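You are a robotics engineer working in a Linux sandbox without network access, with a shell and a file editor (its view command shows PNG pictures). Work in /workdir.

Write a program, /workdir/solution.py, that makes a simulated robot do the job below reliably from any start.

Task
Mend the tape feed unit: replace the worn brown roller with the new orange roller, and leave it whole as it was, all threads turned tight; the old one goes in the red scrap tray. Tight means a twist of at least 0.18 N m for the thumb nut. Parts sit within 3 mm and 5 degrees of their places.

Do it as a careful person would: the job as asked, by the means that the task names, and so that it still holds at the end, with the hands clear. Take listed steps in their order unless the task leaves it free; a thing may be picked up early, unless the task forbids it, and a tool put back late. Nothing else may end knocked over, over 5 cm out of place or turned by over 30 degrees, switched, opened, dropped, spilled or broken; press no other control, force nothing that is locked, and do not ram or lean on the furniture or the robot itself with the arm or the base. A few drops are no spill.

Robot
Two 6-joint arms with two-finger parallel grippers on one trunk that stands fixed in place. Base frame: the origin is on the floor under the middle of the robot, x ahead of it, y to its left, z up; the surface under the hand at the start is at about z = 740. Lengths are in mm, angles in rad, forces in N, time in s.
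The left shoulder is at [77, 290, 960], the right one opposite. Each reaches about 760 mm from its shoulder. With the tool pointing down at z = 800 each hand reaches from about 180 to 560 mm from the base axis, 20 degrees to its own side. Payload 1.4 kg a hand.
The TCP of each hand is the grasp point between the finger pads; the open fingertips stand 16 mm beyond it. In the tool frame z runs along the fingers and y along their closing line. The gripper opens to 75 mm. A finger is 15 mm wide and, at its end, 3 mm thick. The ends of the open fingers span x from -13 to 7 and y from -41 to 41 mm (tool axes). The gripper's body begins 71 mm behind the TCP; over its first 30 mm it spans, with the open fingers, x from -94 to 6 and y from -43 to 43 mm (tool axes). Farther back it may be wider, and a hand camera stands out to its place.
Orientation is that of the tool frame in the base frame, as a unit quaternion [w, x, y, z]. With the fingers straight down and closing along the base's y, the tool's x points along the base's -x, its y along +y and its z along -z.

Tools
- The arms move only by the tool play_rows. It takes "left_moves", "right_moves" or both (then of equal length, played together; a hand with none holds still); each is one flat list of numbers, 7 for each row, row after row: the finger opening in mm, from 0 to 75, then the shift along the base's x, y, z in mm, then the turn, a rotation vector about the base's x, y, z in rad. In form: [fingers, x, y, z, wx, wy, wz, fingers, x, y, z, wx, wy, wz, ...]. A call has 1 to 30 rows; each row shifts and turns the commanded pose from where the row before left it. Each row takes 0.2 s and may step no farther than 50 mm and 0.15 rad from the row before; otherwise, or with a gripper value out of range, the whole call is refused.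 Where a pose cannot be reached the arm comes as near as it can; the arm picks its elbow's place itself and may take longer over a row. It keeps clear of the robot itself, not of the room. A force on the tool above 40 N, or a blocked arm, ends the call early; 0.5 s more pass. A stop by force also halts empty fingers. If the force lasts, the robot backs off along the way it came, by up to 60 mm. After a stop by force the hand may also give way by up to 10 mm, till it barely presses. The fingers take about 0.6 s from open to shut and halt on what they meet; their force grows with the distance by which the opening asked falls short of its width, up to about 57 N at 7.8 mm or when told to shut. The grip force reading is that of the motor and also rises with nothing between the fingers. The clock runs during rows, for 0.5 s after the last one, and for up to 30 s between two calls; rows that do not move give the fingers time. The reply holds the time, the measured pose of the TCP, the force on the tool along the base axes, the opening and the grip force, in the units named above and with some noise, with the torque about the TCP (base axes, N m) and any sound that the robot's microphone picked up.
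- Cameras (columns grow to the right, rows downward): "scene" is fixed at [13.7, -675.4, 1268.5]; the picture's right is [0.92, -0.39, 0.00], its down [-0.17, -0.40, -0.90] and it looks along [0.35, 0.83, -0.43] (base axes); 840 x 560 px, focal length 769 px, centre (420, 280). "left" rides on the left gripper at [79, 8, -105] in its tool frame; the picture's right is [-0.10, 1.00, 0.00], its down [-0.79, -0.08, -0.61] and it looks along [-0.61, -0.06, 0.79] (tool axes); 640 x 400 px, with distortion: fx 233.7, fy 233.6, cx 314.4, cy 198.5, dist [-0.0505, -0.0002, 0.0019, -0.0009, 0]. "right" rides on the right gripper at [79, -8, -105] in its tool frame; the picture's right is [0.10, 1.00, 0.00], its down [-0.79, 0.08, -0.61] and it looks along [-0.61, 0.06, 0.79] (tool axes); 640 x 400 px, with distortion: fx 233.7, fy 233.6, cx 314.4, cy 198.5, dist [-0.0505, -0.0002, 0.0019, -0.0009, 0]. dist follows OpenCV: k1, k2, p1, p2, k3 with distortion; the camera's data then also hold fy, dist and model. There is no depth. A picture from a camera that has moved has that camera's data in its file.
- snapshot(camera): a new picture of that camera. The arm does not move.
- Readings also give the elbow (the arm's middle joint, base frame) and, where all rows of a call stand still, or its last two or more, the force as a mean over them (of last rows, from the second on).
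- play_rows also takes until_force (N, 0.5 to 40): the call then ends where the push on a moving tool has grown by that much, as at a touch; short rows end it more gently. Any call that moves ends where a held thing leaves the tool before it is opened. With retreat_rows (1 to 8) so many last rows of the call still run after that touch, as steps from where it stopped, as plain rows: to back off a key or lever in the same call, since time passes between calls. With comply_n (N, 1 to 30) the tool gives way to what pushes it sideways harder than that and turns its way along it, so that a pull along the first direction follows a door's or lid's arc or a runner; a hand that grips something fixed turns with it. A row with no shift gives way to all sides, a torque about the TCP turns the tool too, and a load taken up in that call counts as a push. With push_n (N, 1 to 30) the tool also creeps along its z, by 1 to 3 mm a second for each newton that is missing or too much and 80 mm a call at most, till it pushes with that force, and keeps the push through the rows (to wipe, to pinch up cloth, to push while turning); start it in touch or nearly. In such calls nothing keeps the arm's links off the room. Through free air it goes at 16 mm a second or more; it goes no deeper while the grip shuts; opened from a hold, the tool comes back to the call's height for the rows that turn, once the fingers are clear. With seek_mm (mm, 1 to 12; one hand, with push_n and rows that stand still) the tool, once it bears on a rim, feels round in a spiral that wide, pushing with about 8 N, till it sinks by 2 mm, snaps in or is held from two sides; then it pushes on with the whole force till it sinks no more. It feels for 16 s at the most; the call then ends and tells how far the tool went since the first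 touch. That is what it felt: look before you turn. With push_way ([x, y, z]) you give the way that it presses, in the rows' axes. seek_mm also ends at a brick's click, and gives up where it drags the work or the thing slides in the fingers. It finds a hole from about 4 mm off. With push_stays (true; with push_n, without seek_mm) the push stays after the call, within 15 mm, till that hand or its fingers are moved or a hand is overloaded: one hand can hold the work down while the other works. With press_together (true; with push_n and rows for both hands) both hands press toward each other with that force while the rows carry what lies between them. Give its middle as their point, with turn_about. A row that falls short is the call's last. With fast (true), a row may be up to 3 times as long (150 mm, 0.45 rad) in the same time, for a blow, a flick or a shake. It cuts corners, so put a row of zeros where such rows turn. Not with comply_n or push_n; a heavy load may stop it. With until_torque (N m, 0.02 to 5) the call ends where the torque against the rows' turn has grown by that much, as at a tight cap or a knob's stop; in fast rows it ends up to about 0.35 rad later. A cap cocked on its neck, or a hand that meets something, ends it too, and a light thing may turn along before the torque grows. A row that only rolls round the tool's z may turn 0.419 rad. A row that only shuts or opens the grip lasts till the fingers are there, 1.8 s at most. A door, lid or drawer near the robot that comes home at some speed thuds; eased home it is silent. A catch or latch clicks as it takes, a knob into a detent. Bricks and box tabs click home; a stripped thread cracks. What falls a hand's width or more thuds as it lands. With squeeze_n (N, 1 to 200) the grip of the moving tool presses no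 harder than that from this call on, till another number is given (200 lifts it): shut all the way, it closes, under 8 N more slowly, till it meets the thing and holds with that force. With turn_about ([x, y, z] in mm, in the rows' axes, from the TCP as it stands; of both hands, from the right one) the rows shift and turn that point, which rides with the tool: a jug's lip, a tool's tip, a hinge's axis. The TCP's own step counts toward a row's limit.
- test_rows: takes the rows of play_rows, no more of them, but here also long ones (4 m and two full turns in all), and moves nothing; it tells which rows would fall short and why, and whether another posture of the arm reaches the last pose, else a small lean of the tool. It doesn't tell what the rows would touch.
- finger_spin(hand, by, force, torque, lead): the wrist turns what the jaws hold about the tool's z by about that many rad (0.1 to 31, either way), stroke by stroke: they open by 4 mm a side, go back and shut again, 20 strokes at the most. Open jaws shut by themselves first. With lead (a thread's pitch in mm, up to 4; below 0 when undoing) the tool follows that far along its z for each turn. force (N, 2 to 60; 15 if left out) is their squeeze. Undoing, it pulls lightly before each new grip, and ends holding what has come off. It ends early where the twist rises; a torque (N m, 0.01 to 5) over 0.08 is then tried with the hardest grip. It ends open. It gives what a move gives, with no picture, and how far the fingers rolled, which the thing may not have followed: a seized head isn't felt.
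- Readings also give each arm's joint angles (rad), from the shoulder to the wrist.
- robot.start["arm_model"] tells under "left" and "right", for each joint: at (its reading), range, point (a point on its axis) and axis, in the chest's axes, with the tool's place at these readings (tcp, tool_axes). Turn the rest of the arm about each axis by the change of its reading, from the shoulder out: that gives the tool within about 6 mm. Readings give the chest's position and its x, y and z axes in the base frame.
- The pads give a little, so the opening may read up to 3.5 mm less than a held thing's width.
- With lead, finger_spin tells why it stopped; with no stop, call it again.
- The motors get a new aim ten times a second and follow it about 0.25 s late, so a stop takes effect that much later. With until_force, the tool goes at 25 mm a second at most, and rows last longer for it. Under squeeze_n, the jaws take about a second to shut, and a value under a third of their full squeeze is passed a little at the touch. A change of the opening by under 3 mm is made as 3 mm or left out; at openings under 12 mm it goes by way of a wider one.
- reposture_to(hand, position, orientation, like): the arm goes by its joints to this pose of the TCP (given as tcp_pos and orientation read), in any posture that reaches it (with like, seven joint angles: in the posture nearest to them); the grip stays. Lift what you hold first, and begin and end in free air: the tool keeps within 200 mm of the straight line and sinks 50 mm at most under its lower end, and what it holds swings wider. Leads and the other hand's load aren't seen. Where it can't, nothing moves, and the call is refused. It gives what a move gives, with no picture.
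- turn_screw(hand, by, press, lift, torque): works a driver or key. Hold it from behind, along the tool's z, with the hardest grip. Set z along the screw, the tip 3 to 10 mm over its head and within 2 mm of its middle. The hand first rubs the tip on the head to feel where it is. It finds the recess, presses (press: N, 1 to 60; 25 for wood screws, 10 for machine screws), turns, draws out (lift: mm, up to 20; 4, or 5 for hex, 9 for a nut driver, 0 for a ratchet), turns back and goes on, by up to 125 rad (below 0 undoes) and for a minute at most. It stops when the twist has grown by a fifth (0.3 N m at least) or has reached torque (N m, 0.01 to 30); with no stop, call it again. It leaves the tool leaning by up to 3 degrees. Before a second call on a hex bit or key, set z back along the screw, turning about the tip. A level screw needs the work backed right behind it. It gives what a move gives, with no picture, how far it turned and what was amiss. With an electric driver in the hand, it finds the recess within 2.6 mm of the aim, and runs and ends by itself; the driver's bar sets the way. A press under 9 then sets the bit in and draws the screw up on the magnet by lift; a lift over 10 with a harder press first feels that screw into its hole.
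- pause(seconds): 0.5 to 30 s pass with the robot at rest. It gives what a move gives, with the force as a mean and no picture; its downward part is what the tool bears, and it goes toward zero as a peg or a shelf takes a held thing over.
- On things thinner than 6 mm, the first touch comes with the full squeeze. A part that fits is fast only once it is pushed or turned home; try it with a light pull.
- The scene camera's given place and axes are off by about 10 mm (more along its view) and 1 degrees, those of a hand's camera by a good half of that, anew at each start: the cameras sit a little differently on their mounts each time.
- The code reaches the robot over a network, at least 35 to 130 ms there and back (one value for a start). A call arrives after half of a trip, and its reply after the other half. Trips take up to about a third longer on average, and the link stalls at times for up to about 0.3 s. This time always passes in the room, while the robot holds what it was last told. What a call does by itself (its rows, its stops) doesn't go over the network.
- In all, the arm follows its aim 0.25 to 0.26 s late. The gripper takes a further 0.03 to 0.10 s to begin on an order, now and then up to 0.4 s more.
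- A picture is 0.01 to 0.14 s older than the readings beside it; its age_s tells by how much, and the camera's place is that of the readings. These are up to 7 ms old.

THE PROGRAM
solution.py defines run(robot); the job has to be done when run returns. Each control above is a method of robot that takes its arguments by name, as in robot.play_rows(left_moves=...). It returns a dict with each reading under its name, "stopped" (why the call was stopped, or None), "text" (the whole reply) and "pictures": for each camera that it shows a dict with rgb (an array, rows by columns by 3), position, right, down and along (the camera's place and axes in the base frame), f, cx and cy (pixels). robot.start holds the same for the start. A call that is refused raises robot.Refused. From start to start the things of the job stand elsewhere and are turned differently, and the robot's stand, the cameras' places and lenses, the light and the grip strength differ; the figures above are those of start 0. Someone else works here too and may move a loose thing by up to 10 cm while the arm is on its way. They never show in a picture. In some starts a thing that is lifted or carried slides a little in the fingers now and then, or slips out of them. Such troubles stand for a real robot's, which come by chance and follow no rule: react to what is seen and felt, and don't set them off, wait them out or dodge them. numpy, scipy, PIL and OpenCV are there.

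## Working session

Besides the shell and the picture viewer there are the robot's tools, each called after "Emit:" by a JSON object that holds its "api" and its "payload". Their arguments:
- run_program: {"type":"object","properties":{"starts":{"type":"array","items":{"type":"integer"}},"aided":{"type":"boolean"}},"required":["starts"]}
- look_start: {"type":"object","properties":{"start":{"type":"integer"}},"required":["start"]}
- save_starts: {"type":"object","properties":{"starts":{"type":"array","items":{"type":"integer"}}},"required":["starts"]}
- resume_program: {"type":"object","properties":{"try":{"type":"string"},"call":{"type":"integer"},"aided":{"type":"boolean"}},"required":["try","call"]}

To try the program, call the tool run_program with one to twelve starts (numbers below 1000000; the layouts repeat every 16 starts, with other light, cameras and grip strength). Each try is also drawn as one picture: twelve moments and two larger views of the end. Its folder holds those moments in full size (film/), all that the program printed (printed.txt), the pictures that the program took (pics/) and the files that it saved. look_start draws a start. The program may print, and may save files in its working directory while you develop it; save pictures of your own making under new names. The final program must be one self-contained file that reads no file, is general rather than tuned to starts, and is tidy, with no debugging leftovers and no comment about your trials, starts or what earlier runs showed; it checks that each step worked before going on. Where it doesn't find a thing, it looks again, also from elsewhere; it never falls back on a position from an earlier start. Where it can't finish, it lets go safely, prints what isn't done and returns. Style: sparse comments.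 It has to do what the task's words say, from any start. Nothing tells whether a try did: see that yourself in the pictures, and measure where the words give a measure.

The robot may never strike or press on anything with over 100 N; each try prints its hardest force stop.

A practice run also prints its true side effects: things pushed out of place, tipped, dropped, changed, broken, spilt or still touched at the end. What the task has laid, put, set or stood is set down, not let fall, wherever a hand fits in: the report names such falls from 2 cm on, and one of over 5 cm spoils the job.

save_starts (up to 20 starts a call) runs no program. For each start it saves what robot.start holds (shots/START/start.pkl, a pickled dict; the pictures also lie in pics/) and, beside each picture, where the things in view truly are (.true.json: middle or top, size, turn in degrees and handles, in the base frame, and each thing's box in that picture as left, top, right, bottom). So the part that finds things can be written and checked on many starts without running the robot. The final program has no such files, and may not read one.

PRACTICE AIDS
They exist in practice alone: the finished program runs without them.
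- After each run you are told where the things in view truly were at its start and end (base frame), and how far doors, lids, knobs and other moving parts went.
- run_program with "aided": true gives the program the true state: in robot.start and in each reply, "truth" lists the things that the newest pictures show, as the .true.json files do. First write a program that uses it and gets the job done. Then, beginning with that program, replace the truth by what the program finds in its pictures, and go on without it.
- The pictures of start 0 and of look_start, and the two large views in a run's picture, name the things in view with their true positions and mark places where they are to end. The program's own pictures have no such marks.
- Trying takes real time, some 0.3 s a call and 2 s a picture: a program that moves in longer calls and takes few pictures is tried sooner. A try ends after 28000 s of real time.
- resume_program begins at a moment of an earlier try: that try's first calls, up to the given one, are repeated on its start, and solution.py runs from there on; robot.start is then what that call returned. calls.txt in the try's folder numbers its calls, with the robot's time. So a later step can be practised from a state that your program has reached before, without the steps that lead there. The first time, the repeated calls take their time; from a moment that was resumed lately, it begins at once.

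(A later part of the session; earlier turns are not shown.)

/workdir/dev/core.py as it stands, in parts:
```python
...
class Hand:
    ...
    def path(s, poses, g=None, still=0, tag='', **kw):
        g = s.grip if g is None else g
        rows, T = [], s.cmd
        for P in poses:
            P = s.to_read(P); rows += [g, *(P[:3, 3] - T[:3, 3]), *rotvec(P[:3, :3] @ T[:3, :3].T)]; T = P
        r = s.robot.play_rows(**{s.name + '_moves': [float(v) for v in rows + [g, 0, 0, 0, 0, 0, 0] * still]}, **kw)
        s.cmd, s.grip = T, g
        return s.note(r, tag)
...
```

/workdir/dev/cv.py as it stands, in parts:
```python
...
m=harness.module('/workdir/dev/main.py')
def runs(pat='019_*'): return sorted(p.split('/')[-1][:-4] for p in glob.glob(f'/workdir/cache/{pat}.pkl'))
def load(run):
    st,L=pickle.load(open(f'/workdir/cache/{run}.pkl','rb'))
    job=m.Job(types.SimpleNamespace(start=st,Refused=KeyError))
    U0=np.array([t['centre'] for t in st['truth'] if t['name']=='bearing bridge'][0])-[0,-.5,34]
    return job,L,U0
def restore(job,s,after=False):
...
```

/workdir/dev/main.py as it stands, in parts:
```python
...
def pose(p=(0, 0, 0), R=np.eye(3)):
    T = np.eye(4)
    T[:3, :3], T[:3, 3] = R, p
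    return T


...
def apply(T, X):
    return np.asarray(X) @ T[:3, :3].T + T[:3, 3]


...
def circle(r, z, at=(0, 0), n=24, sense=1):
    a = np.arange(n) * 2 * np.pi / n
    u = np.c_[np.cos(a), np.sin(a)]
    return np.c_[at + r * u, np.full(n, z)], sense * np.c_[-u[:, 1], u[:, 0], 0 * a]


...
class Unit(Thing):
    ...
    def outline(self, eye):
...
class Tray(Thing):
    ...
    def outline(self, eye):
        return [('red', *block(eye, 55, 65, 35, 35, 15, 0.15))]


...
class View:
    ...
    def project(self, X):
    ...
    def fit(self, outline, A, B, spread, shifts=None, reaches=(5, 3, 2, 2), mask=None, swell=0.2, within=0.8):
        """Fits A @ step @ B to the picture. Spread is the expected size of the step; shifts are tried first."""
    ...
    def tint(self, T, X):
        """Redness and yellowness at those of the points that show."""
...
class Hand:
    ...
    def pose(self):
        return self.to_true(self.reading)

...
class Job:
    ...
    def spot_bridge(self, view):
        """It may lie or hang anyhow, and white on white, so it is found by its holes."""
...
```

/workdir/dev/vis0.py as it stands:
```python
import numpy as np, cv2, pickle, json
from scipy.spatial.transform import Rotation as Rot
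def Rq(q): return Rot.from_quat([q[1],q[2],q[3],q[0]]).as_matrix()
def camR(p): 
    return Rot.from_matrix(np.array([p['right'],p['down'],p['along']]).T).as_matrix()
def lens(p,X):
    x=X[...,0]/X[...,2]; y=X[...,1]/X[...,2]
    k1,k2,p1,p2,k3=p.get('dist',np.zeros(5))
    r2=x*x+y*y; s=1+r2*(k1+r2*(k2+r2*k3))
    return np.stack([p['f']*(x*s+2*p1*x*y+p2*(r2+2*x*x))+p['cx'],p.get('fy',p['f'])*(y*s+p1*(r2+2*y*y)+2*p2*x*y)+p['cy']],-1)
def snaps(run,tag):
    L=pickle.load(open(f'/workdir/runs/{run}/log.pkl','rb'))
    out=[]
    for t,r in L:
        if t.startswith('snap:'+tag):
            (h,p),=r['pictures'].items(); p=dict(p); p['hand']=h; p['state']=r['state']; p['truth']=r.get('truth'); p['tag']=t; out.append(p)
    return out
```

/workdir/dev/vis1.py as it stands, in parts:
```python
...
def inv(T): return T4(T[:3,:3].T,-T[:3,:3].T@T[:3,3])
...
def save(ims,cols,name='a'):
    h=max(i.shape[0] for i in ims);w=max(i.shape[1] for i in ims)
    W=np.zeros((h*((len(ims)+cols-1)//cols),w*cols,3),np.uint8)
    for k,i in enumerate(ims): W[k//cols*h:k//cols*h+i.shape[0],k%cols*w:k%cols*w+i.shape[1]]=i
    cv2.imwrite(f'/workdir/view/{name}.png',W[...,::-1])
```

```bash
cd /workdir; sed -n 800,1160p dev/main.py
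```

```text
        return view

    def sight(self, hand, view):
        A, B, across = hand.tool, inv(hand.pose()) @ self.unit.pose, np.arange(-24, 24.1, 2)
        fit = view.fit(self.unit.outline, A, B, [4, 4, 4, 0.015, 0.015, 0.015], reaches=(8, 5, 3, 2, 2), swell=0.3)
        if fit.match < 0.88:
            again = view.fit(self.unit.outline, A, B, [10, 10, 10, 0.06, 0.06, 0.06], grid(across, across, [-10, 0, 10]),
                             (10, 10, 8, 5, 3, 2, 2), swell=0.3)
            fit = again if again.match > max(fit.match, 0.8) else fit
        if fit.match < (0.62 if fit.main > 0.88 else 0.72) or fit.seen < 0.35:
            return False
        hand.correct(self.unit.pose @ inv(fit.pose) @ hand.tool)
        return True

    def check_load(self, hand, view):
        A, B = hand.tool @ pose(hand.grasp[:3, 3]), pose(R=hand.grasp[:3, :3])
        spread = [4, 0.5, 4, 0.01, 0.05, 0.01]
        fit = view.fit(hand.part.outline, A, B, spread)
        if fit.match < 0.85:
            again = view.fit(hand.part.outline, A, B, spread, grid(np.arange(-15, 15.1), [0], [-6, -3, 0, 3, 6, 9]))
            fit = max(fit, again, key=lambda f: f.match)
        view.load_seen = fit.match > 0.72 and fit.seen > 0.3
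        if view.load_seen:
            hand.grasp = inv(hand.tool) @ fit.pose

    def look_at_unit(self, hand):
        view = self.look(hand)
        if not view.sighted:
            raise Setback('the unit does not show clearly')
        return view

    def spot_unit(self, hand, view):
        near, arrow = np.arange(-9, 9.1, 1.5), line((-26, 0, 0), (-41, 0, 0), 7)[0]
        half_turn = upright((0, 0, 0), np.pi)
        for guess in view.blobs(self.unit, PLATE, view.hidden, 0.25, 3):
            T, spread = inv(view.place) @ guess, [15, 15, 20, 0.06, 0.06, 0.08]
            T = view.fit(self.unit.outline, T, np.eye(4), spread, grid(near, near, [0]), (8, 8, 5, 3)).pose
            for side in (T, T @ half_turn):
                if not view.tint(side, arrow)[0] > 0.25:
                    continue
                fit = view.fit(self.unit.outline, side, np.eye(4), spread)
                if fit.match > 0.85 and fit.seen > 0.5:
                    if self.unit.pose is None:
                        self.lay_out(hand.reading, inv(fit.pose) @ hand.tool)
                    hand.correct(self.unit.pose @ inv(fit.pose) @ hand.tool)
                    view.place = hand.pose() @ inv(hand.tool)
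                    return True
        return False

    def lay_out(self, reading, tool_on_unit):
        yaw = wrap(yaw_of(reading) - yaw_of(tool_on_unit))
        yaw = yaw if abs(yaw) > 0.12 else 0.0  # a smaller turn is within the error of the readings
        x, y, _ = apply(reading, WRIST) - turn(yaw * UP) @ apply(tool_on_unit, WRIST)
        self.unit.pose = upright((x, y, PLATE), yaw)
        self.seat(self.bridge, 0, BRIDGE_SEAT, STUD_TOP)
        self.seat(self.worn, AXLE, 0, AXLE_TOP)
        for nut, y in zip(self.nuts, (-STUD, STUD)):
            self.seat(nut, y, NUT_SEAT, STUD_TOP)

    def seat(self, part, y, z, entry):
        part.pose = part.seat = self.unit.pose @ pose((0, y, z))
        part.entry, part.mounted = entry - z, True

    def unit_boxes(self):
        """The body, the lugs and what stands on the plate."""
        spans = [((-50, -85, -40), (50, 85, 0)), ((-12, -107, -40), (12, 107, -33)), ((-5, -21, 0), (5, 21, AXLE_TOP))]
        spans += [((-7, y - 7, 0), (7, y + 7, STUD_TOP)) for y in (-STUD, STUD)]
        y = -(inv(self.unit.pose) @ self.worn.seat)[1, 3]
        spans.append(((-15, y - 15, 0), (15, y + 15, 29)))
        return [(self.unit.pose, *span) for span in spans] + [part.box() for part in self.parts if part.mounted]

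    def masked(self, view, boxes):
        mask = view.hidden.copy()
        for T, low, high in boxes:
            view.cover(mask, apply(inv(view.place) @ T, grid(*zip(low, high))))
        return mask

    def levels(self, thing):
        """The heights at which the thing may lie, each with the boxes that may hide it there and with its support."""
        boxes, above = self.unit_boxes(), [part.box() for part in (self.bridge, *self.nuts) if part.mounted]
        levels = {TABLE: (boxes, None), PLATE: (above, boxes[0])}
        if self.bridge.mounted and thing in self.nuts:
            levels[PLATE + NUT_SEAT] = above[1:], above[0]
        return levels

    def footings(self, view, thing):
        """Where patches of the thing's colour are, other than its twin."""
        z, eye = 0.6 * thing.height, view.place[:3, 3]
        twins = [apply(part.pose, part.middle) - eye for part in self.parts
                 if type(part) is type(thing) and part is not thing and part.pose is not None and not part.lost]
        for floor, (boxes, support) in self.levels(thing).items():
            if support is None or thing.lost and view.sighted:
                for T in view.blobs(thing, floor + z, self.masked(view, boxes), 0 if support else 0.3):
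                    ray = (T[:3, 3] - eye) / np.linalg.norm(T[:3, 3] - eye)
                    if (all(np.linalg.norm(np.cross(ray, twin)) > 18 for twin in twins)
                            and (support is None or box_gap(T[:3, 3] - (z + 2) * UP, support) < 3)):
                        yield raised(T, -z)

    def fit_at(self, view, thing, footing):
        """The best fit of the thing at the footing, over the ways in which it may rest: merit, share seen and pose."""
        X = apply(raised(footing, 3), thing.hull)
        mask = self.masked(view, [box for box in self.obstacles([thing])[1:]
                                  if not thing.round or between(box, view.place[:3, 3], X).any()])
        near, tilt = np.arange(-9, 9.1, 1.5) * (1 if thing.round else 1.6), 0.02 + thing.wobble
        spread = [10, 10, (2 if view.sighted else 8) + 60 * thing.wobble, tilt, tilt, 0.3]
        A, fits = inv(view.place) @ footing, []
        for B in thing.ways_to_rest():
            fit = view.fit(thing.loose_outline, A, B, spread, grid(near, near, [0]), mask=mask, swell=0.35, within=1)
            fits.append((fit.merit + 0.04 * (not fits), fit, B))
            if not 0.1 < fits[0][0] < 0.99:
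                break
        merit, fit, B = max(fits, key=lambda entry: entry[0])
        T = view.place @ fit.pose
        T = level(T @ inv(B)) @ B if not thing.wobble else T if T[2, 2] < 0.995 else level(T)
        return merit * (fit.seen > 0.5 and thing.has_tint(view, fit.pose)), fit.seen, T

    def spot_bridge(self, view):
        """It may lie or hang anyhow, and white on white, so it is found by its holes."""
        bridge, fits = self.bridge, []
        top = pose(bridge.height * UP)
        for guess in [bridge.pose @ top, *view.rows_of_holes()]:
            for roll in (0, 0.4, -0.4):
                fits.append(view.fit(bridge.outline, inv(view.place) @ guess @ pose(R=turn([0, roll, 0])), inv(top),
                                     [6, 6, 6, 0.08, 0.2, 0.05], swell=0.35, within=1))
        fit = max(fits, key=lambda f: f.merit * (f.seen > 0.45))
        holes = view.fit(bridge.holes, fit.pose, np.eye(4), [0.3] * 3 + [0.002] * 3, reaches=(2,), swell=0.35, within=1)
        if fit.match < 0.6 or fit.seen < 0.45 or holes.match < 0.75 or holes.seen < 0.45:
            return False
        T = view.place @ fit.pose
        bridge.pose, bridge.lost = level(T) if T[2, 2] > 0.995 else T, False
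        return True

    def spot(self, view, thing):
        """Looks for the thing where it was, then elsewhere, the nearest first."""
        if thing.lost and self.spot_at_home(view, thing):
            return True
        if thing.pose is not None and not thing.lost:
            x, y, z = thing.footing()
            z = min(self.levels(thing), key=lambda floor: abs(floor - z))
            merit, _, T = self.fit_at(view, thing, upright((x, y, z), 0 if thing.round else yaw_of(thing.pose)))
            if merit > (0.7 if abs(T[2, 2] - thing.pose[2, 2]) < 0.1 and apart(T, thing.pose) < 8 else 0.8):
                thing.pose = T
                return True
        found = []
        for footing in sorted(self.footings(view, thing), key=lambda T: thing.pose is None or apart(T, thing.pose)):
            merit, seen, T = self.fit_at(view, thing, footing)
            if merit > 0.8 and seen > 0.6:
                found.append((merit + 0.3 * seen, T))
                if found[-1][0] > 1.15:
                    break
        if found:
            thing.pose, thing.lost = max(found, key=lambda entry: entry[0])[1], False
        return bool(found)

    def spot_at_home(self, view, part):
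        """Tells whether a lost part has landed on its pin, or in the tray if it is the worn roller."""
        lift = None if part.seat is None or not view.sighted else self.lift_on_pin(view, part)
        if lift is not None:
            part.pose, part.lost, part.mounted = raised(part.seat, lift), False, True
        elif part is self.worn and self.worn_in_tray(view):
            part.pose, part.lost = raised(self.tray.pose, 4), False
        return not part.lost

    def lift_on_pin(self, view, part):
        """How far the part sits above its seat, or None if it isn't on its pin."""
        fit = view.fit(part.outline, inv(view.place) @ part.seat, np.eye(4), [0.7, 0.7, 8, 0.01, 0.01, 0.01],
                       grid([0], [0], np.arange(-2, part.entry + 1, 0.5)))
        if fit.match > (0.6 if part.round else 0.5) and fit.seen > 0.35 and part.has_tint(view, fit.pose):
            return (inv(part.seat) @ view.place @ fit.pose)[2, 3]
        return None

    def viewpoints(self, hand, around=None):
        poses = []
        if around is not None:
            x = min(around[0, 3], self.unit.pose[0, 3] + 20)
            for dx, dy, yaw in [(0, 0, 0), (0, 0, 1.3), (0, 0, -1.3), (-60, 130, 0), (-60, -130, 0)]:
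                poses.append(hand_pose(np.array([max(x + dx, 240), around[1, 3] + dy, TABLE + 180]), yaw))
        for x, y, yaw in [(310, 130, 0), (300, 380, 0), (240, 200, 0), (400, 150, -1.2), (420, 380, 0), (330, 0, -0.8)]:
            poses.append(hand_pose(np.array([x, y * hand.side, 970]), yaw * hand.side, 0 if x < 320 else LEAN))
        if self.tray.pose is not None:
            poses.append(hand_pose(self.tray.pose[:3, 3] + 140 * UP, -np.pi / 2))
        return [T for T, margin in zip(poses, hand.margin(poses)) if margin > 0.05]

    def find(self, hand, thing, view=None):
        """Finds the thing, looking from more places if need be."""
        if self.spot(self.look(hand) if view is None else view, thing):
            return
        thing.lost = thing.pose is not None and thing in self.parts
        for seeker in [hand] if hand.holding else [hand, self.other(hand)]:
            self.other(seeker).rest()
            for T in self.viewpoints(seeker, thing.pose):
                seeker.travel(T)
                if self.spot(self.look(seeker), thing):
                    return
        raise Impasse(f'the {thing.name} is nowhere to be seen')

    def map_table(self, view):
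        u, shown = view.from_above(TABLE, view.hidden)
        self.table |= shown & view.green(u) & (np.linalg.norm(CELLS - view.place[:2, 3], axis=2) < 450)
        points = np.dstack([CELLS, np.full(self.table.shape, TABLE + 1)])
        disc = cv2.getStructuringElement(cv2.MORPH_ELLIPSE, (21, 21))
        known = self.table | (box_gap(points, self.unit_boxes()[0]) < 25)
        if self.tray.pose is not None:
            known |= box_gap(points, self.tray.box()) < 25
        known = cv2.morphologyEx(known.astype(np.uint8), cv2.MORPH_CLOSE, disc)
        self.room = CELL * (distance_transform_edt(known) - distance_transform_edt(1 - known))

    def survey(self):
        for hand in self.hands[::-1]:
            for T in self.viewpoints(hand):
                hand.travel(T, 75)
                view = self.look(hand)
                if view and self.spot_unit(hand, view):
                    break
            else:
                raise Setback(f'the {hand.name} camera does not find the unit')
            self.take_stock(view)
            hand.travel(hand.rest_pose, 0)
            self.take_stock(self.look(hand))
        for thing in (self.tray, self.new):
            if thing.pose is None:
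                self.find(self.hands[0], thing)

    def take_stock(self, view):
        for thing in (self.tray, self.new):
            if thing.pose is None:
                self.spot(view, thing)
        self.map_table(view)

    # Planning

    def loose_parts(self):
        return [part for part in self.parts if part.pose is not None and not part.mounted and not part.lost]

    def obstacles(self, but=()):
        trunk = np.eye(4), (-300, -600, 0), (162, 600, 865)
        things = [t for t in (self.tray, *self.loose_parts()) if t.pose is not None and t not in but]
        return [trunk, *self.unit_boxes(), *(thing.box() for thing in things)]

    def hidden_share(self, hand, part, poses):
        """How much of the part the camera would not see, with the tool just over each pose."""
        eyes = np.array([(raised(P, CLOSE) @ inv(hand.mount))[:3, 3] for P in poses])
        points = apply(poses[0], PAD) + grid([-7, 7], [-7, 7], [0])
        return np.mean([np.any([between(box, X, eyes) for box in self.obstacles([part])], 0) for X in points], 0)

    def rate(self, hand, part, poses, but=(), seated=False):
        """The merit of each pose of the tool at the part. After setbacks, chance has a say, so that tries differ."""
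        margin = np.minimum(hand.margin(poses), hand.margin([aloft(P) for P in poses]))
        merit, fair = 40 * np.minimum(margin, 0.35), margin > 0.07
        if hand.holding:
            yaws = hand.unwound(np.array([yaw_of(P) for P in (hand.pose(), *poses)]))
            merit -= (2 if part.round else 30) * abs(yaws[1:] - yaws[0])
        if not seated:
            X = np.array([apply(P, hand_points(part.opening)) for P in poses])
            gap = np.min([box_gap(X, box).min(1) for box in self.obstacles([part, *but])], 0)
            past_table = np.minimum(cell_value(self.room, X) + 0.5 * (X[..., 2] - TABLE), 0).min(1)
            merit += np.minimum(gap, 25) - 25 + 0.5 * past_table + self.setbacks * self.dice.random(len(poses))
            merit -= 0 if hand.holding else 150 * self.hidden_share(hand, part, poses) ** 2
            fair &= [all(apart(P, T) > 40 or angle(P, T) > 0.35 for T in hand.barred) for P in poses]
            fair &= (gap > (10 if hand.holding else 2)) & (X[..., 2].min(1) > [apply(P, PAD)[2] - 12 for P in poses])
        return np.where(fair, merit, -np.inf)

    def best_grip(self, hand, part, T, but=(), grasp=None):
        """The best yaw of the hand for the part at T, after its merit; None if there is none."""
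        seated = part.seat is not None and apart(T, part.seat) < 1 and T[2, 3] > PLATE - 5
        free = part.round and not seated
        yaws = hand.unwound(np.arange(24) * np.pi / 12 if free else yaw_of(T) + np.array([-1, 1]) * np.pi / 2)
        poses = [tool_pose(part, part.grasp if grasp is None else grasp, T, yaw) for yaw in yaws]
        merit = self.rate(hand, part, poses, but, seated)
        return (merit.max(), yaws[merit.argmax()]) if np.isfinite(merit.max()) else None

    def any_grip(self, part):
        """Hand, yaw and lean for a part however it lies, best such that it can be stood up."""
        options = []
        for hand in self.hands:
            grips = grid(hand.unwound(np.arange(24) * np.pi / 12), LEANS)
            poses = [part.grip_pose(*grip) for grip in grips]
            for P, (_, lean), merit in zip(poses, grips, self.rate(hand, part, poses)):
                needed = part.upright_lean(inv(P) @ part.pose)
                tilt_left = np.pi if needed is None else abs(needed - np.clip(needed, LEANS[0], LEANS[-1]))
                options.append((merit - 60 * tilt_left - 10 * abs(lean - LEAN), hand, yaw_of(P), lean))
        merit, *grip = max(options, key=lambda option: option[0])
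        if not np.isfinite(merit):
            raise Setback(f'no hand gets at the {part.name}')
        return grip

    def free_places(self, hand, taker):
        """Pose and yaw for the load at bare places from which the taker can pick it again, the nearest first."""
        part, here = hand.part, hand.load_pose()
        needed = part.upright_lean(hand.grasp)
        lean = LEAN if needed is None else np.clip(needed, LEANS[0], LEANS[-1])
        rest = part.resting((hand_pose(UP, np.pi / 2, lean) @ hand.grasp)[:3, :3]) if part.round else np.eye(4)
        offsets = grid(np.arange(-270, 30, 15), np.arange(-360, 361, 15), [TABLE - PLATE])
        places = sorted((self.unit.pose @ pose(offset) for offset in offsets),
                        key=lambda T: apart(T, here) + 0.5 * apart(T, self.unit.pose))
        spine = line((0, -part.length / 2, 0), (0, part.length / 2, 0), 9, part.width / part.length / 2)[0]
        X = np.array([apply(T, spine + 5 * UP) for T in places])
        gaps = [box_gap(X, box) for box in self.obstacles([part])]
        gaps += [box_gap(X, p.box()) - 15 for p in self.loose_parts() if p is not part]
        gaps = np.min(gaps, (0, 2))
        for least_gap, least_merit in ((45, -5), (25, -25)):
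            for T, points, gap in zip(places, X, gaps):
                if gap > least_gap and cell_value(self.room, points).min() > 35:
                    grips = [self.best_grip(hand, part, T @ rest, grasp=hand.grasp), self.best_grip(taker, part, T)]
                    if all(grips) and min(grips)[0] > least_merit:
                        yield T @ rest, grips[0][1]

    def swing(self, hand, nut):
        """The widest run of yaws through which the hand can turn the nut."""
        yaws = -hand.side * np.pi / 4 + np.radians(np.arange(-175, 176, 5))
        poses = [tool_pose(nut, nut.grasp, nut.seat, yaw) for yaw in yaws]
        fair = np.minimum(hand.margin(poses), hand.margin([aloft(T) for T in poses])) > 0.08
        ends = np.flatnonzero(np.diff(np.r_[0, fair, 0])).reshape(-1, 2)
        return max(((yaws[a], yaws[b - 1]) for a, b in ends), key=np.ptp, default=(0, 0))

    def nut_hand(self, nut):
        hand = max(self.hands, key=lambda h: np.ptp(self.swing(h, nut)) - 0.002 * apart(h.rest_pose, nut.seat))
        if np.ptp(self.swing(hand, nut)) < 1:
            raise Impasse('no hand can turn the thumb nut')
        return hand

    def best_hand(self, part, goal, but=()):
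        """The hand that reaches the goal; if both do, one that reaches the part as well."""
        def merit(hand):
            grips = [self.best_grip(hand, part, T, but) for T in (goal, level(part.pose))]
            at_work = 0.01 * apart(hand.pose(), hand.rest_pose)
            return [grip is not None for grip in grips], sum(grip[0] for grip in grips if grip) + at_work

        hand = max(self.hands, key=merit)
        if not merit(hand)[0][0]:
            raise Impasse(f'no hand gets at the place of the {part.name}')
        return hand

    # Picking and placing

    def reach_in(self, hand, T, yaw):
        """Brings the open fingers round a part that sits on the unit."""
        goal = hand.pose_for(T, yaw)
        hand.travel(aloft(goal), hand.part.opening)
        self.look_at_unit(hand)
        hand.move(raised(goal, 20))
        view = self.look_at_unit(hand)
        hand.move(raised(goal, 14), goal, step=8)
        return view

    def grip_for(self, hand, part, T, but=()):
        grip = self.best_grip(hand, part, T, but)
        if grip is None:
            raise Setback(f'the {hand.name} hand has no room for the {part.name}')
        return grip[1]

    def close_in(self, hand, part, yaw, lean):
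        """Brings the open fingers round a loose part, unless it lies otherwise than was thought."""
        at, tilt = part.footing(), part.pose[2, 2]

        def as_thought():
            return np.linalg.norm(part.footing() - at) < 20 and abs(part.pose[2, 2] - tilt) < 0.1 and not part.mounted

        hovers = [aloft(part.grip_pose(yaw, a)) for a in (max(lean, LEAN), lean)]
        hand.travel(hovers[0] if hand.margin(hovers)[0] > 0.05 else hovers[1], part.opening)
        self.find(hand, part)
```

```bash
cd /workdir; sed -n 1160,1490p dev/main.py
```

```text
        self.find(hand, part)
        if not as_thought():
            return False
        self.other(hand).rest()
        hand.travel(raised(part.grip_pose(yaw, lean), CLOSE), part.opening)
        at = part.footing()
        if not self.spot(self.look(hand), part):
            raise Setback(f'the {part.name} does not show from close by')
        if not as_thought():
            return False
        goal = part.grip_pose(yaw, lean)
        hand.move(raised(goal, 22), raised(goal, 9), step=10)
        hand.aim = hand.reading
        hand.move(raised(goal, 1.8), step=3)
        hand.grasp = inv(goal) @ part.pose
        return True

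    def pick(self, hand, part, yaw, lean=LEAN):
        self.other(hand).rest()
        hand.prepare(part)
        if part.mounted:
            self.reach_in(hand, part.pose, yaw)
        elif not self.close_in(hand, part, yaw, lean):
            return False
        hand.shut()
        hand.holding, mounted, part.mounted = True, part.mounted, False
        if mounted and hand.pull(part.entry + 8) < part.entry:
            hand.sink(part.entry + 10, give=9)
            hand.release()
            part.pose, part.mounted = part.seat, True
            raise Setback(f'the {part.name} sticks')
        hand.move(aloft(hand.pose()), step=20)
        return True

    def fetch(self, hand, part):
        """Gets the part into this hand. If it has fallen over or is out of reach, it is first put somewhere better."""
        for _ in range(10):
            grip = part.stands() and self.best_grip(hand, part, part.pose)
            if not grip:
                self.shift(part, hand)
            elif self.pick(hand, part, grip[1]):
                return
        raise Setback(f'the {part.name} cannot be picked')

    def shift(self, part, taker=None):
        if part.mounted:
            hand = self.best_hand(part, part.pose)
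            yaw, lean = self.grip_for(hand, part, part.pose), LEAN
        else:
            hand, yaw, lean = self.any_grip(part)
        if self.pick(hand, part, yaw, lean):
            self.park(hand, taker)

    def set_down(self, hand, T, yaw):
        hand.move(aloft(hand.pose_for(T, yaw)), hand.pose_for(raised(T, 9), yaw), step=20)
        if not hand.sink(27):
            raise Setback(f'the {hand.part.name} found no footing')
        hand.release()
        hand.move(aloft(hand.pose()))

    def park(self, hand, taker=None):
        part = hand.part
        for T, yaw in self.free_places(hand, taker or hand):
            aside = T if part.round else T @ pose((45, 0, 0))
            hand.travel(aloft(hand.pose_for(aside, yaw)))
            if self.is_bare(self.look(hand), part, T):
                self.set_down(hand, T, yaw)
                return self.find(hand, part)
        raise Impasse(f'there is no room to put the {part.name} down')

    def is_bare(self, view, part, T):
        u, shown = view.from_above(TABLE, self.masked(view, self.obstacles([part])[1:]))
        half = np.array([part.width, part.length, 0]) / 2
        shown &= box_gap(np.dstack([CELLS, np.full(shown.shape, TABLE)]), (level(T), -half, half + UP)) < 15
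        white = (view.pixel(view.layers['white'], u) > 150) & ~view.green(u)
        taken = shown & (white | (view.pixel(view.layers['warm'], u) > 25))
        if taken.sum() * CELL ** 2 < 120:
            return True
        self.room = np.minimum(self.room, CELL * distance_transform_edt(~taken))
        return False

    def line_up(self, hand, T, yaw):
        """Brings the load to T, each time from above, so that the arm's lag is the same and drops out."""
        for _ in range(6):
            hand.move(hand.pose_for(raised(T, 6), yaw), hand.pose_for(T, yaw), step=4)
            self.look_at_unit(hand)
            hand.aim = hand.reading
            error = inv(hand.pose_for(T, yaw) @ hand.grasp) @ hand.load_pose()
            if np.linalg.norm(error[:2, 3]) < 0.6 and (hand.part.round or abs(yaw_of(error)) < 0.007):
                return

    def offers(self, hand, yaw):
        """Holds the load over its pins again and again, a little nearer or farther along the camera's view."""
        part = hand.part
        toward = -np.array([np.cos(yaw), np.sin(yaw), 0])
        for offset in (0, 1.5, -1.5, 0, 3, -3):
            if not part.round:
                hand.travel(aloft(hand.pose_for(part.seat @ pose((-85, 0, 0)), yaw)))
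                if not self.look(hand).load_seen:
                    raise Setback(f'the {part.name} does not show in the fingers')
            hand.travel(aloft(hand.pose_for(part.seat, yaw)))
            self.look_at_unit(hand)
            if hand.barely_holds() or angle(hand.pose_for(part.seat, yaw), hand_pose(UP, yaw)) > 0.25:
                raise Setback(f'the {part.name} has slid in the fingers')
            self.line_up(hand, pose(offset * toward) @ raised(part.seat, part.entry + 4), yaw)
            yield
            hand.move(aloft(hand.pose()), step=15)
        raise Setback(f'the {part.name} does not go on')

    def load_lift(self, hand):
        self.look(hand)
        return (inv(hand.part.seat) @ hand.load_pose())[2, 3]

    # The steps

    def take_off(self, part, floor=TABLE):
        """Done when the part lies no higher than the floor: a nut that fell on the plate waits till the bridge is off."""
        for _ in range(5):
            if part.footing()[2] < floor + 20:
                return
            if part.mounted and part in self.nuts:
                self.park(self.unscrew(part))
            else:
                self.shift(part)
        raise Setback(f'the {part.name} is still on the unit')

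    def unscrew(self, nut):
        hand = self.nut_hand(nut)
        self.other(hand).rest()
        hand.prepare(nut)
        low, high = self.swing(hand, nut)
        lift = self.lift_on_pin(self.reach_in(hand, nut.seat, low), nut) or 0.0
        back = []
        for _ in range(int(10 * 2 * np.pi / (high - low))):
            T = raised(nut.seat, np.clip(lift, 0, THREAD_START - NUT_SEAT))
            hand.shut(back + [(nut.opening, hand.pose_for(T, low))], 200)
            before = hand.pose()[2, 3]
            hand.play([(0, P) for P in hand.arc(T, low, high, 7)], fast=True)
            lift += PITCH * (high - low) / (2 * np.pi)
            if (lift > 3.5 or hand.pose()[2, 3] - before > 3) and hand.comes_free():
                hand.holding, nut.mounted = True, False
                hand.move(aloft(hand.pose()), step=20)
                return hand
            back = [(nut.opening, P) for P in [None, *hand.arc(raised(T, 4), high, low, -3.5)]]
        hand.release()
        raise Setback('the thumb nut does not come off')

    def tell_rollers_apart(self):
        hand = self.best_hand(self.worn, self.worn.seat)
        self.other(hand).rest()
        hand.prepare(self.worn)
        hand.travel(aloft(hand.pose_for(self.worn.seat, self.grip_for(hand, self.worn, self.worn.seat))), self.worn.opening)
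        view = self.look_at_unit(hand)
        tints = {y: view.tint(inv(view.place) @ self.unit.pose, circle(12, 25, (0, y))[0]).sum() for y in (-AXLE, AXLE)}
        if not np.ptp(list(tints.values())) > 0.25:
            raise Setback('the rollers cannot be told apart')
        self.seat(self.worn, max(tints, key=tints.get), 0, AXLE_TOP)
        self.new.seat, self.new.entry = self.worn.seat, self.worn.entry

    def scrap(self):
        worn, tray = self.worn, self.tray
        if apart(worn.pose, tray.pose) < 30:
            return
        hand = self.best_hand(worn, raised(tray.pose, 4), [tray])
        self.fetch(hand, worn)
        for _ in range(4):
            T = raised(tray.pose, 4)
            yaw = self.grip_for(hand, worn, T, [tray])
            hand.travel(aloft(hand.pose_for(T, yaw)))
            self.find(hand, tray)
            if apart(tray.pose, hand.load_pose()) < 25:
                break
        else:
            raise Setback('the tray is not where it seemed')
        self.set_down(hand, raised(tray.pose, 4), yaw)
        if not self.worn_in_tray(self.look(hand)):
            worn.lost = True
            raise Setback('the worn roller does not show in the tray')

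    def worn_in_tray(self, view):
        """Tells from a steep view whether enough of the tray's inside is brown."""
        if apart(view.place, self.tray.pose) > 0.8 * (view.place[2, 3] - TABLE):
            return False
        self.spot(view, self.tray)
        X = apply(inv(view.place) @ self.tray.pose, grid(np.arange(-44, 45, 2), np.arange(-54, 55, 2), [18]))
        u = view.project(X)
        r, g, b = view.pixel(view.rgb, u[view.shown(u, view.hidden)]).T
        return 4 * ((r > g) & (r - g < 0.42 * r) & (g - b > 0.06 * r)).sum() > 400

    def put_on(self, part):
        if part.mounted and part.pose[2, 3] < part.seat[2, 3] + 2:
            return
        hand = self.best_hand(part, part.seat)
        self.fetch(hand, part)
        for _ in self.offers(hand, self.grip_for(hand, part, part.seat)):
            hand.sink(part.entry + 14, 4, 6)
            lift = self.load_lift(hand)
            if 3 < lift < part.entry - 4:
                hand.sink(lift + 12, 4, 13)
                lift = self.load_lift(hand)
            if lift < 3:
                break
        hand.release()
        part.pose, part.mounted = part.seat, True
        hand.move(raised(hand.pose(), 25), step=12)
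        hand.move(aloft(hand.pose()))
        view = self.look(hand)
        lift = self.lift_on_pin(view, part) or 0.0
        if lift > 4 or not part.has_tint(view, inv(view.place) @ part.seat):
            part.lost, part.mounted = True, False
            raise Setback(f'the {part.name} does not sit in its place')

    def screw_on(self, nut):
        hand = self.nut_hand(nut)
        low, high = self.swing(hand, nut)
        if not nut.mounted:
            self.fetch(hand, nut)
            for _ in self.offers(hand, high):
                hand.sink(15, give=5)
                T = pose((0, 0, (inv(nut.seat) @ hand.load_pose())[2, 3] - 4)) @ nut.seat
                hand.play([(0, P) for P in hand.arc(T, high, low, -1)], fast=True)
                if not hand.comes_free():
                    break
            hand.release()
            nut.pose, nut.mounted = nut.seat, True
            hand.move(raised(hand.pose(), 25))
        self.other(hand).rest()
        hand.prepare(nut)
        self.run_down(hand, nut, low, high)
        self.tighten(hand, nut, high)
        hand.move(aloft(hand.pose()))

    def nut_lift(self, view, nut):
        lift = self.lift_on_pin(view, nut)
        if lift is None:
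            nut.lost, nut.mounted = True, False
            raise Setback('the thumb nut is not on its stud')
        return max(lift, 0.0)

    def run_down(self, hand, nut, low, high):
        lift = self.nut_lift(self.reach_in(hand, raised(nut.seat, THREAD_START - NUT_SEAT), high), nut)
        back = []
        for _ in range(int(10 * 2 * np.pi / (high - low))):
            T = raised(nut.seat, lift)
            hand.shut(back + [(nut.opening, hand.pose_for(T, high))])
            stopped = hand.play([(0, P) for P in hand.arc(T, high, low, -0.5)], fast=True, until_torque=0.2)
            lift = max(lift - PITCH * (high - low) / (2 * np.pi), 0)
            back = [(nut.opening, P) for P in [None, *hand.arc(T, hand.unwound(yaw_of(hand.pose())), high)]]
            if stopped or lift == 0:
                hand.play(back, fast=True)
                lift, back = self.nut_lift(self.look_at_unit(hand), nut), []
                if stopped and lift < 4.5:
                    return
        hand.release()
        raise Setback('the thumb nut does not run down')

    def tighten(self, hand, nut, high):
        """Turns till the pads slip on the nut, which keeps the thread from harm, and measures that twist."""
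        for squeeze in (40, 200):
            hand.move(hand.pose_for(nut.seat, high), hand.pose_for(nut.seat, high - 0.3))
            friction = hand.torque
            hand.shut(squeeze=squeeze)
            twists = []
            for yaw in high - 0.3 - 0.17 * np.arange(1, 9):
                hand.play([(0, T) for T in hand.way([hand.pose_for(nut.seat, yaw)], 5, 0.06)])
                twists.append(hand.torque - friction)
            hand.release()
            if sorted(twists)[-3] > 0.22:
                return
        raise Setback('the thumb nut does not get tight')

    def recover(self):
        for hand in self.hands:
            if not hand.holding and hand.part is not None and hand.opening == 0:
                hand.release()
            if apart(hand.pose(), hand.rest_pose) > 40:
                hand.move(aloft(hand.pose()), step=15)
            if hand.holding:
                self.park(hand)
        for part in self.parts:
            if part.lost:
                self.find(min(self.hands, key=lambda hand: apart(hand.pose(), part.pose)), part)

    def attempt(self, step):
        for self.setbacks in range(8):
            try:
                if self.setbacks:
                    self.recover()
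                return step()
            except Setback as setback:
                print(f'Trying again: {setback}.')
        raise Impasse('too many setbacks')

    def withdraw(self):
        def let_go():
            if hand.holding:
                hand.sink(hand.pose()[2, 3] - TABLE, 4, 6)
            if hand.holding or hand.part and hand.opening == 0:
                hand.release()

        for hand in sorted(self.hands, key=lambda h: h.pose()[2, 3]):
            for action in (lambda: hand.holding and self.park(hand), let_go, hand.rest):
                try:
                    action()
                except (Setback, Impasse) as trouble:
                    print(f'While withdrawing: {trouble}.')

    def run(self):
        first, second = self.nuts
        steps = [('find the unit, the new roller and the tray', self.survey),
                 ('take the first thumb nut off', lambda: self.take_off(first, PLATE)),
                 ('take the second thumb nut off', lambda: self.take_off(second, PLATE)),
                 ('take the bridge off', lambda: [self.take_off(part) for part in (self.bridge, first, second)]),
                 ('tell which roller is the worn one', self.tell_rollers_apart),
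                 ('put the worn roller in the scrap tray', self.scrap),
                 ('put the orange roller on', lambda: self.put_on(self.new)),
                 ('put the bridge back', lambda: self.put_on(self.bridge)),
                 ('screw the first thumb nut tight', lambda: self.screw_on(first)),
                 ('screw the second thumb nut tight', lambda: self.screw_on(second))]
        try:
            while steps:
                self.attempt(steps[0][1])
                print(f'Done: {steps.pop(0)[0]}.')
        except Impasse as impasse:
            print(f'Stopped, because {impasse}. Not done: {"; ".join(name for name, _ in steps)}.')
        self.withdraw()


def run(robot):
    Job(robot).run()
```

```bash
cd /workdir/dev; cat t36.py; cat cv.py; cat raw.py; cat drops.py; cat harness.py | head -80
```

```text
import sys,time; sys.path.insert(0,'/workdir/dev')
from cv import *
np.set_printoptions(precision=1,suppress=True,linewidth=200)
rows=[]
for run in runs(sys.argv[1]):
    job,L,U0=load(run); b=job.bridge
    for s in L:
        h,v=restore(job,s,True)
        if job.unit.pose is None or h.holding and h.part is b: continue
        t=[t for t in s['truth'] if t['name']=='bearing bridge']
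        if not t: continue
        t=t[0]; c=np.array(t['centre'])-U0
        d=np.linalg.norm(m.apply(job.unit.pose,c)-v.place[:3,3]); near=m.apart(h.pose(),job.unit.pose@m.pose(c))<40
        if not near and s['n']%3: continue
        P=b.pose; res=[]
        for lost in (0,1):
            b.pose=P if not lost else m.pose((300,600,0))@P
            r=job.spot_bridge(v); T=m.inv(job.unit.pose)@b.pose
            res.append((r,m.apply(T,b.middle)-c,np.degrees(np.arccos(min(T[2,2],1)))))
        b.pose,b.lost=P,False; r=job.spot(v,b); T=m.inv(job.unit.pose)@b.pose; res.append((r,m.apply(T,b.middle)-c,np.degrees(np.arccos(min(T[2,2],1)))))
        rows.append((run,s['n'],s['by'],v.sighted,c,d,near,res))
pickle.dump(rows,open(f'/workdir/cache/t36_{sys.argv[1][:3]}.out','wb'))
"""Rebuilds job/hand/view from the cache."""
import sys,pickle,glob,copy,types
sys.path.insert(0,'/workdir/dev')
import numpy as np, cv2, harness
m=harness.module('/workdir/dev/main.py')
def runs(pat='019_*'): return sorted(p.split('/')[-1][:-4] for p in glob.glob(f'/workdir/cache/{pat}.pkl'))
def load(run):
    st,L=pickle.load(open(f'/workdir/cache/{run}.pkl','rb'))
    job=m.Job(types.SimpleNamespace(start=st,Refused=KeyError))
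    U0=np.array([t['centre'] for t in st['truth'] if t['name']=='bearing bridge'][0])-[0,-.5,34]
    return job,L,U0
def restore(job,s,after=False):
    h=job.hands[s['hand']=='right']; h.tool,h.width,h.reading=s['tool'],s['width'],s['reading']
    h.shift,h.tilt,h.grasp=(s['shift2'],s['tilt2'],s['grasp2']) if after else (s['shift'],s['tilt'],s['grasp'])
    h.holding=s['held']; h.part=job.parts[s['holding']] if s['held'] else None
    for t,d in zip((*job.parts,job.unit,job.tray),s['things']): t.__dict__.update(copy.deepcopy(d))
    v=m.View(s['picture']); v.hide_hand(h.tool,h.width)
    if after:
        if h.holding: v.cover(v.hidden,m.apply(h.tool@h.grasp,h.part.corners()))
        v.place,v.sighted=s['place'],s['sighted']
    return h,v
import sys
sys.path.insert(0,'/workdir/dev')
import harness, numpy as np, cv2
from vis1 import save
L=harness.load(sys.argv[1]); ims=[]
for c in sys.argv[2:]:
    c,*crop=[int(v) for v in c.split(',')]
    p=list(L[c][2]['pictures'].values())[0]['rgb']
    if crop:
        x,y,r=crop; p=cv2.resize(p[max(y-r,0):y+r,max(x-r,0):x+r],(480,480),interpolation=cv2.INTER_CUBIC)
    p=p.copy(); cv2.putText(p,str(c),(4,16),0,.5,(255,255,0)); ims.append(p)
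save(ims,2 if ims[0].shape[1]>500 else 3)
"""Dev only: lets held parts fall at random moments, to practise the recovery."""
import numpy as np
def make(chance,most=5):
    def patch(m,rec):
        seed=int(abs(sum(rec.start['left_tcp_pos'])*1e3+sum(rec.start['right_tcp_pos'])*7e4)); rng=np.random.default_rng(seed)
        play=m.Hand.play; st=dict(left=None,count=0,was={})
        def p(h,steps,**o):
            if not h.holding:
                st['was'][h.name]=False; return play(h,steps,**o)
            if not st['was'].get(h.name):
                st['was'][h.name]=True
                c=chance.get(h.part.name,0)
                st['left']=(int(rng.integers(3,16)) if rng.random()<.7 else int(rng.integers(16,60))) if rng.random()<c and st['count']<most else None
            if st['left'] is None or o: return play(h,steps,**o)
            if st['left']>len(steps): st['left']-=len(steps); return play(h,steps,**o)
            k=st['left']; st['left']=None; st['count']+=1
            if play(h,steps[:k]): return True
            print(f'Trying FORCED DROP of {h.part.name} at {(m.inv(rec.job.unit.pose)@h.load_pose())[:3,3].round()} #{rec.n}')
            h.holding=False; play(h,[(h.width+7,None)]); h.holding=True
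            return play(h,[(0,None)])
        m.Hand.play=p
    return patch
"""Dev only: records every reply, can replay an earlier try, prints details."""
import sys, pickle, os, time, traceback, json
sys.path.insert(0,'/workdir/dev')
import numpy as np
np.set_printoptions(precision=1,suppress=True,linewidth=220,legacy='1.25')
class End(BaseException): pass
class Rec:
    def __init__(s, robot, replay=None, upto=None):
        s.robot=robot; s.log=[]; s.old=[]; s.truth={}; s.n=0; s.Refused=getattr(robot,'Refused',type('R',(Exception,),{}))
        if replay:
            L=load(replay); s.start=L[0][2]; s.old=L[1:]
            if robot is not None: upto=min(range(1,len(L)),key=lambda i:abs(L[i][2].get('time',-9)-robot.start['time'])) if upto is None else upto
            if upto: s.old=s.old[:upto]
        else: s.start=robot.start
        s.f=open('log.pkl','wb') if robot is not None else None
        s.keep('start',{},s.start)
    def keep(s,name,kw,r):
        if s.f: pickle.dump((name,kw,r),s.f); s.f.flush()
        s.last=r
    def __getattr__(s,name):
        def call(**kw):
            s.n+=1
            if s.old:
                n,k,r=s.old.pop(0)
                if n!=name or set(k)!=set(kw): print('REPLAY MISMATCH',s.n,n,name,list(k),list(kw)); raise End()
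            elif s.robot is None: raise End()
            else: r=getattr(s.robot,name)(**kw)
            s.keep(name,kw,r); return r
        return call
def load(run):
    L=[]; f=open(f'/workdir/runs/{run}/log.pkl','rb')
    while True:
        try: L.append(pickle.load(f))
        except Exception: return L
def instrument(m,rec):
    deg=np.degrees
    def caller():
        f=sys._getframe(2); n=[]
        while f and len(n)<3:
            if f.f_code.co_filename.endswith('main.py') and f.f_code.co_name not in('<lambda>','attempt','run'): n.append(f.f_code.co_name)
            f=f.f_back
        return '<'.join(n)
    note=m.Hand.note
    def n2(s,r):
        note(s,r); h=s.name
        if hasattr(s,'aim'):
            T=s.pose(); x=[k for k in r if 'out of reach' in k]
            print(f"#{rec.n} {r['time']:.1f} {h[0]} {caller()[5:]} pad {m.apply(T,m.PAD)} yaw {deg(m.yaw_of(T)):.0f} F {np.array(r[h+'_wrist_force'])} tq {r[h+'_wrist_torque'][2]} g {s.width}",(r['stopped'] or '')[:110],r[x[0]] if x else '',*[f'{k}: {r[k]}' for k in r if 'sound' in k or 'heard' in k or 'micro' in k])
    m.Hand.note=n2
    fit=m.View.fit
    def f2(s,outline,*a,**k):
        f=fit(s,outline,*a,**k); s.__dict__.setdefault('fits',[]).append((outline,f)); FITS.append((getattr(getattr(outline,'__self__',None),'name','fingers').split()[-1][:4],f)); return f
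    m.View.fit=f2; FITS=[]
    def flush():
        F=sorted(FITS,key=lambda f:-f[1].merit)[:3] if len(FITS)>4 else FITS; t=(f'[{len(FITS)}] ' if len(FITS)>4 else '')+' '.join(f'{n} {f.match:.2f}({f.merit:.2f})/{f.seen:.2f}' for n,f in F); FITS.clear(); return t
    NAMES={'orange roller':'orange roller','worn roller':'worn brown roller','bridge':'bearing bridge','thumb nut':'thumb nut','scrap tray':'red scrap tray'}
    st=rec.start.get('truth'); U0=None
    if st:
        c=[t['centre'] for t in st if t['name']=='red scrap tray inside' and 0] 
        n=[t['centre'] for t in st if t['name']=='bearing bridge']
        if n: U0=np.array(n[0])-[0,-.5,34]
    def vs(job,part,T):
        tr=[t for t in rec.last.get('truth') or [] if t['name']==NAMES[part.name]]
        if not tr or U0 is None: return ''
        p=m.apply(m.inv(job.unit.pose)@T,[0,0,part.height/2]); t=min(tr,key=lambda t:np.linalg.norm(t['centre']-U0-p))
        return f"err {p-(t['centre']-U0)} tilt {deg(np.arccos(np.clip(T[2,2],-1,1))):.0f}/{t['tilt']}"
    look=m.Job.look
    def l2(s,h):
        FITS.clear(); v=look(s,h); rec.view=v; rec.job=s
        if v is None: print("look None",flush()); return v
        t=f"#{rec.n} look {caller()} {flush()} sighted {v.sighted} shift {h.shift} {deg(m.rotvec(h.tilt))}"
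        if h.holding:
            D=m.inv(h.part.grasp)@h.grasp; L=m.inv(s.unit.pose)@h.load_pose()
            t+=f" grasp {h.grasp[:3,3]-h.part.grasp[:3,3]} {deg(m.rotvec(h.grasp[:3,:3]@h.part.grasp[:3,:3].T))} load {L[:3,3]} {deg(m.yaw_of(L)):.1f} {vs(s,h.part,h.load_pose())}"
        print(t)
        if HOOK: HOOK[0](rec,s,h,v)
        return v
    m.Job.look=l2
    spot=m.Job.spot
    def s2(s,v,th,*a,**k):
```

```bash
cd /workdir/dev; cat > t37.py <<'E'
import sys,time; sys.path.insert(0,'/workdir/dev')
from cv import *
from vis1 import save
np.set_printoptions(precision=2,suppress=True,linewidth=200)
ims=[]
for a in sys.argv[1:]:
    r,n=a.split(':'); run=runs(r[:3]+'*start'+r[4:])[0]
    job,L,U0=load(run); b=job.bridge
    s=[s for s in L if s['n']==int(n)][0]
    h,v=restore(job,s,True)
    t=[t for t in s['truth'] if t['name']=='bearing bridge'][0]; c=np.array(t['centre'])-U0
    b.pose=m.pose((300,600,0))@b.pose
    ok=job.spot_bridge(v); T=m.inv(v.place)@b.pose
    f=v.fit(b.outline,T,np.eye(4),[.01]*3+[1e-4]*3,reaches=(2,),swell=.35,within=1); hf=v.fit(b.holes,T,np.eye(4),[.01]*3+[1e-4]*3,reaches=(2,),swell=.35,within=1)
    print(a,ok,(m.inv(job.unit.pose)@b.pose)[:3,3],'true',c,'tilt',np.degrees(np.arccos(b.pose[2,2])),f.match,f.seen,hf.match,hf.seen,v.tint(T,m.circle(*b.tint_ring)[0]),'dist',np.linalg.norm(T[:3,3]))
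    p=s['picture']['rgb'].copy()
    if ok:
        for u in v.project(m.apply(T,b.outline(None)[0][1])): cv2.circle(p,tuple(np.round(u).astype(int)),1,(255,0,255),-1)
    cv2.putText(p,a,(4,16),0,.5,(255,255,0)); ims.append(p)
save(ims,2)
E
python t37.py 022_52:120 023_66:183 023_67:192 022_49:18 022_61:12 023_65:18 023_68:12 023_68:48
```

```text
022_52:120 True [349.04 -78.41 -61.16] true [-59.  196.5 -36. ] tilt 38.60398015611781 0.8656716417910447 1.0 1.0 1.0 [-0.01  0.07] dist 459.3513489437921
023_66:183 True [ 368.61 -304.61  -41.64] true [-62.  195.5 -36. ] tilt 28.886870184708307 0.7611940298507462 1.0 0.8958333333333334 1.0 [0.24 0.19] dist 665.0891284468654
023_67:192 True [ 269.41 -318.89  -30.04] true [-58.  192.5 -36. ] tilt 21.184581215792704 0.6791044776119403 1.0 0.7708333333333334 1.0 [-0.01  0.04] dist 514.199411271819
022_49:18 True [ 307.72 -154.21  -57.22] true [ 0.  -0.5 34. ] tilt 47.06725408996542 0.9701492537313433 1.0 1.0 1.0 [0.05 0.07] dist 450.7455125437889
022_61:12 True [ 401.64 -162.72  -59.58] true [ 0.  -0.5 34. ] tilt 49.67256554889702 0.9776119402985075 1.0 1.0 1.0 [0.07 0.08] dist 502.4178333069475
023_65:18 True [ 301.68 -148.53  -61.44] true [ 0.  -0.5 34. ] tilt 43.118247112670986 0.9477611940298507 1.0 1.0 1.0 [0.04 0.09] dist 442.2569076437631
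023_68:12 True [388.13 -35.24 -57.74] true [ 0.  -0.5 34. ] tilt 47.775057350093704 0.9552238805970149 1.0 1.0 1.0 [0.03 0.08] dist 483.9185766123345
023_68:48 True [392.49 -36.49 -58.68] true [ 0.  -0.5 34. ] tilt 48.77156884146837 0.9552238805970149 1.0 1.0 1.0 [0.03 0.08] dist 489.4672820025373
```

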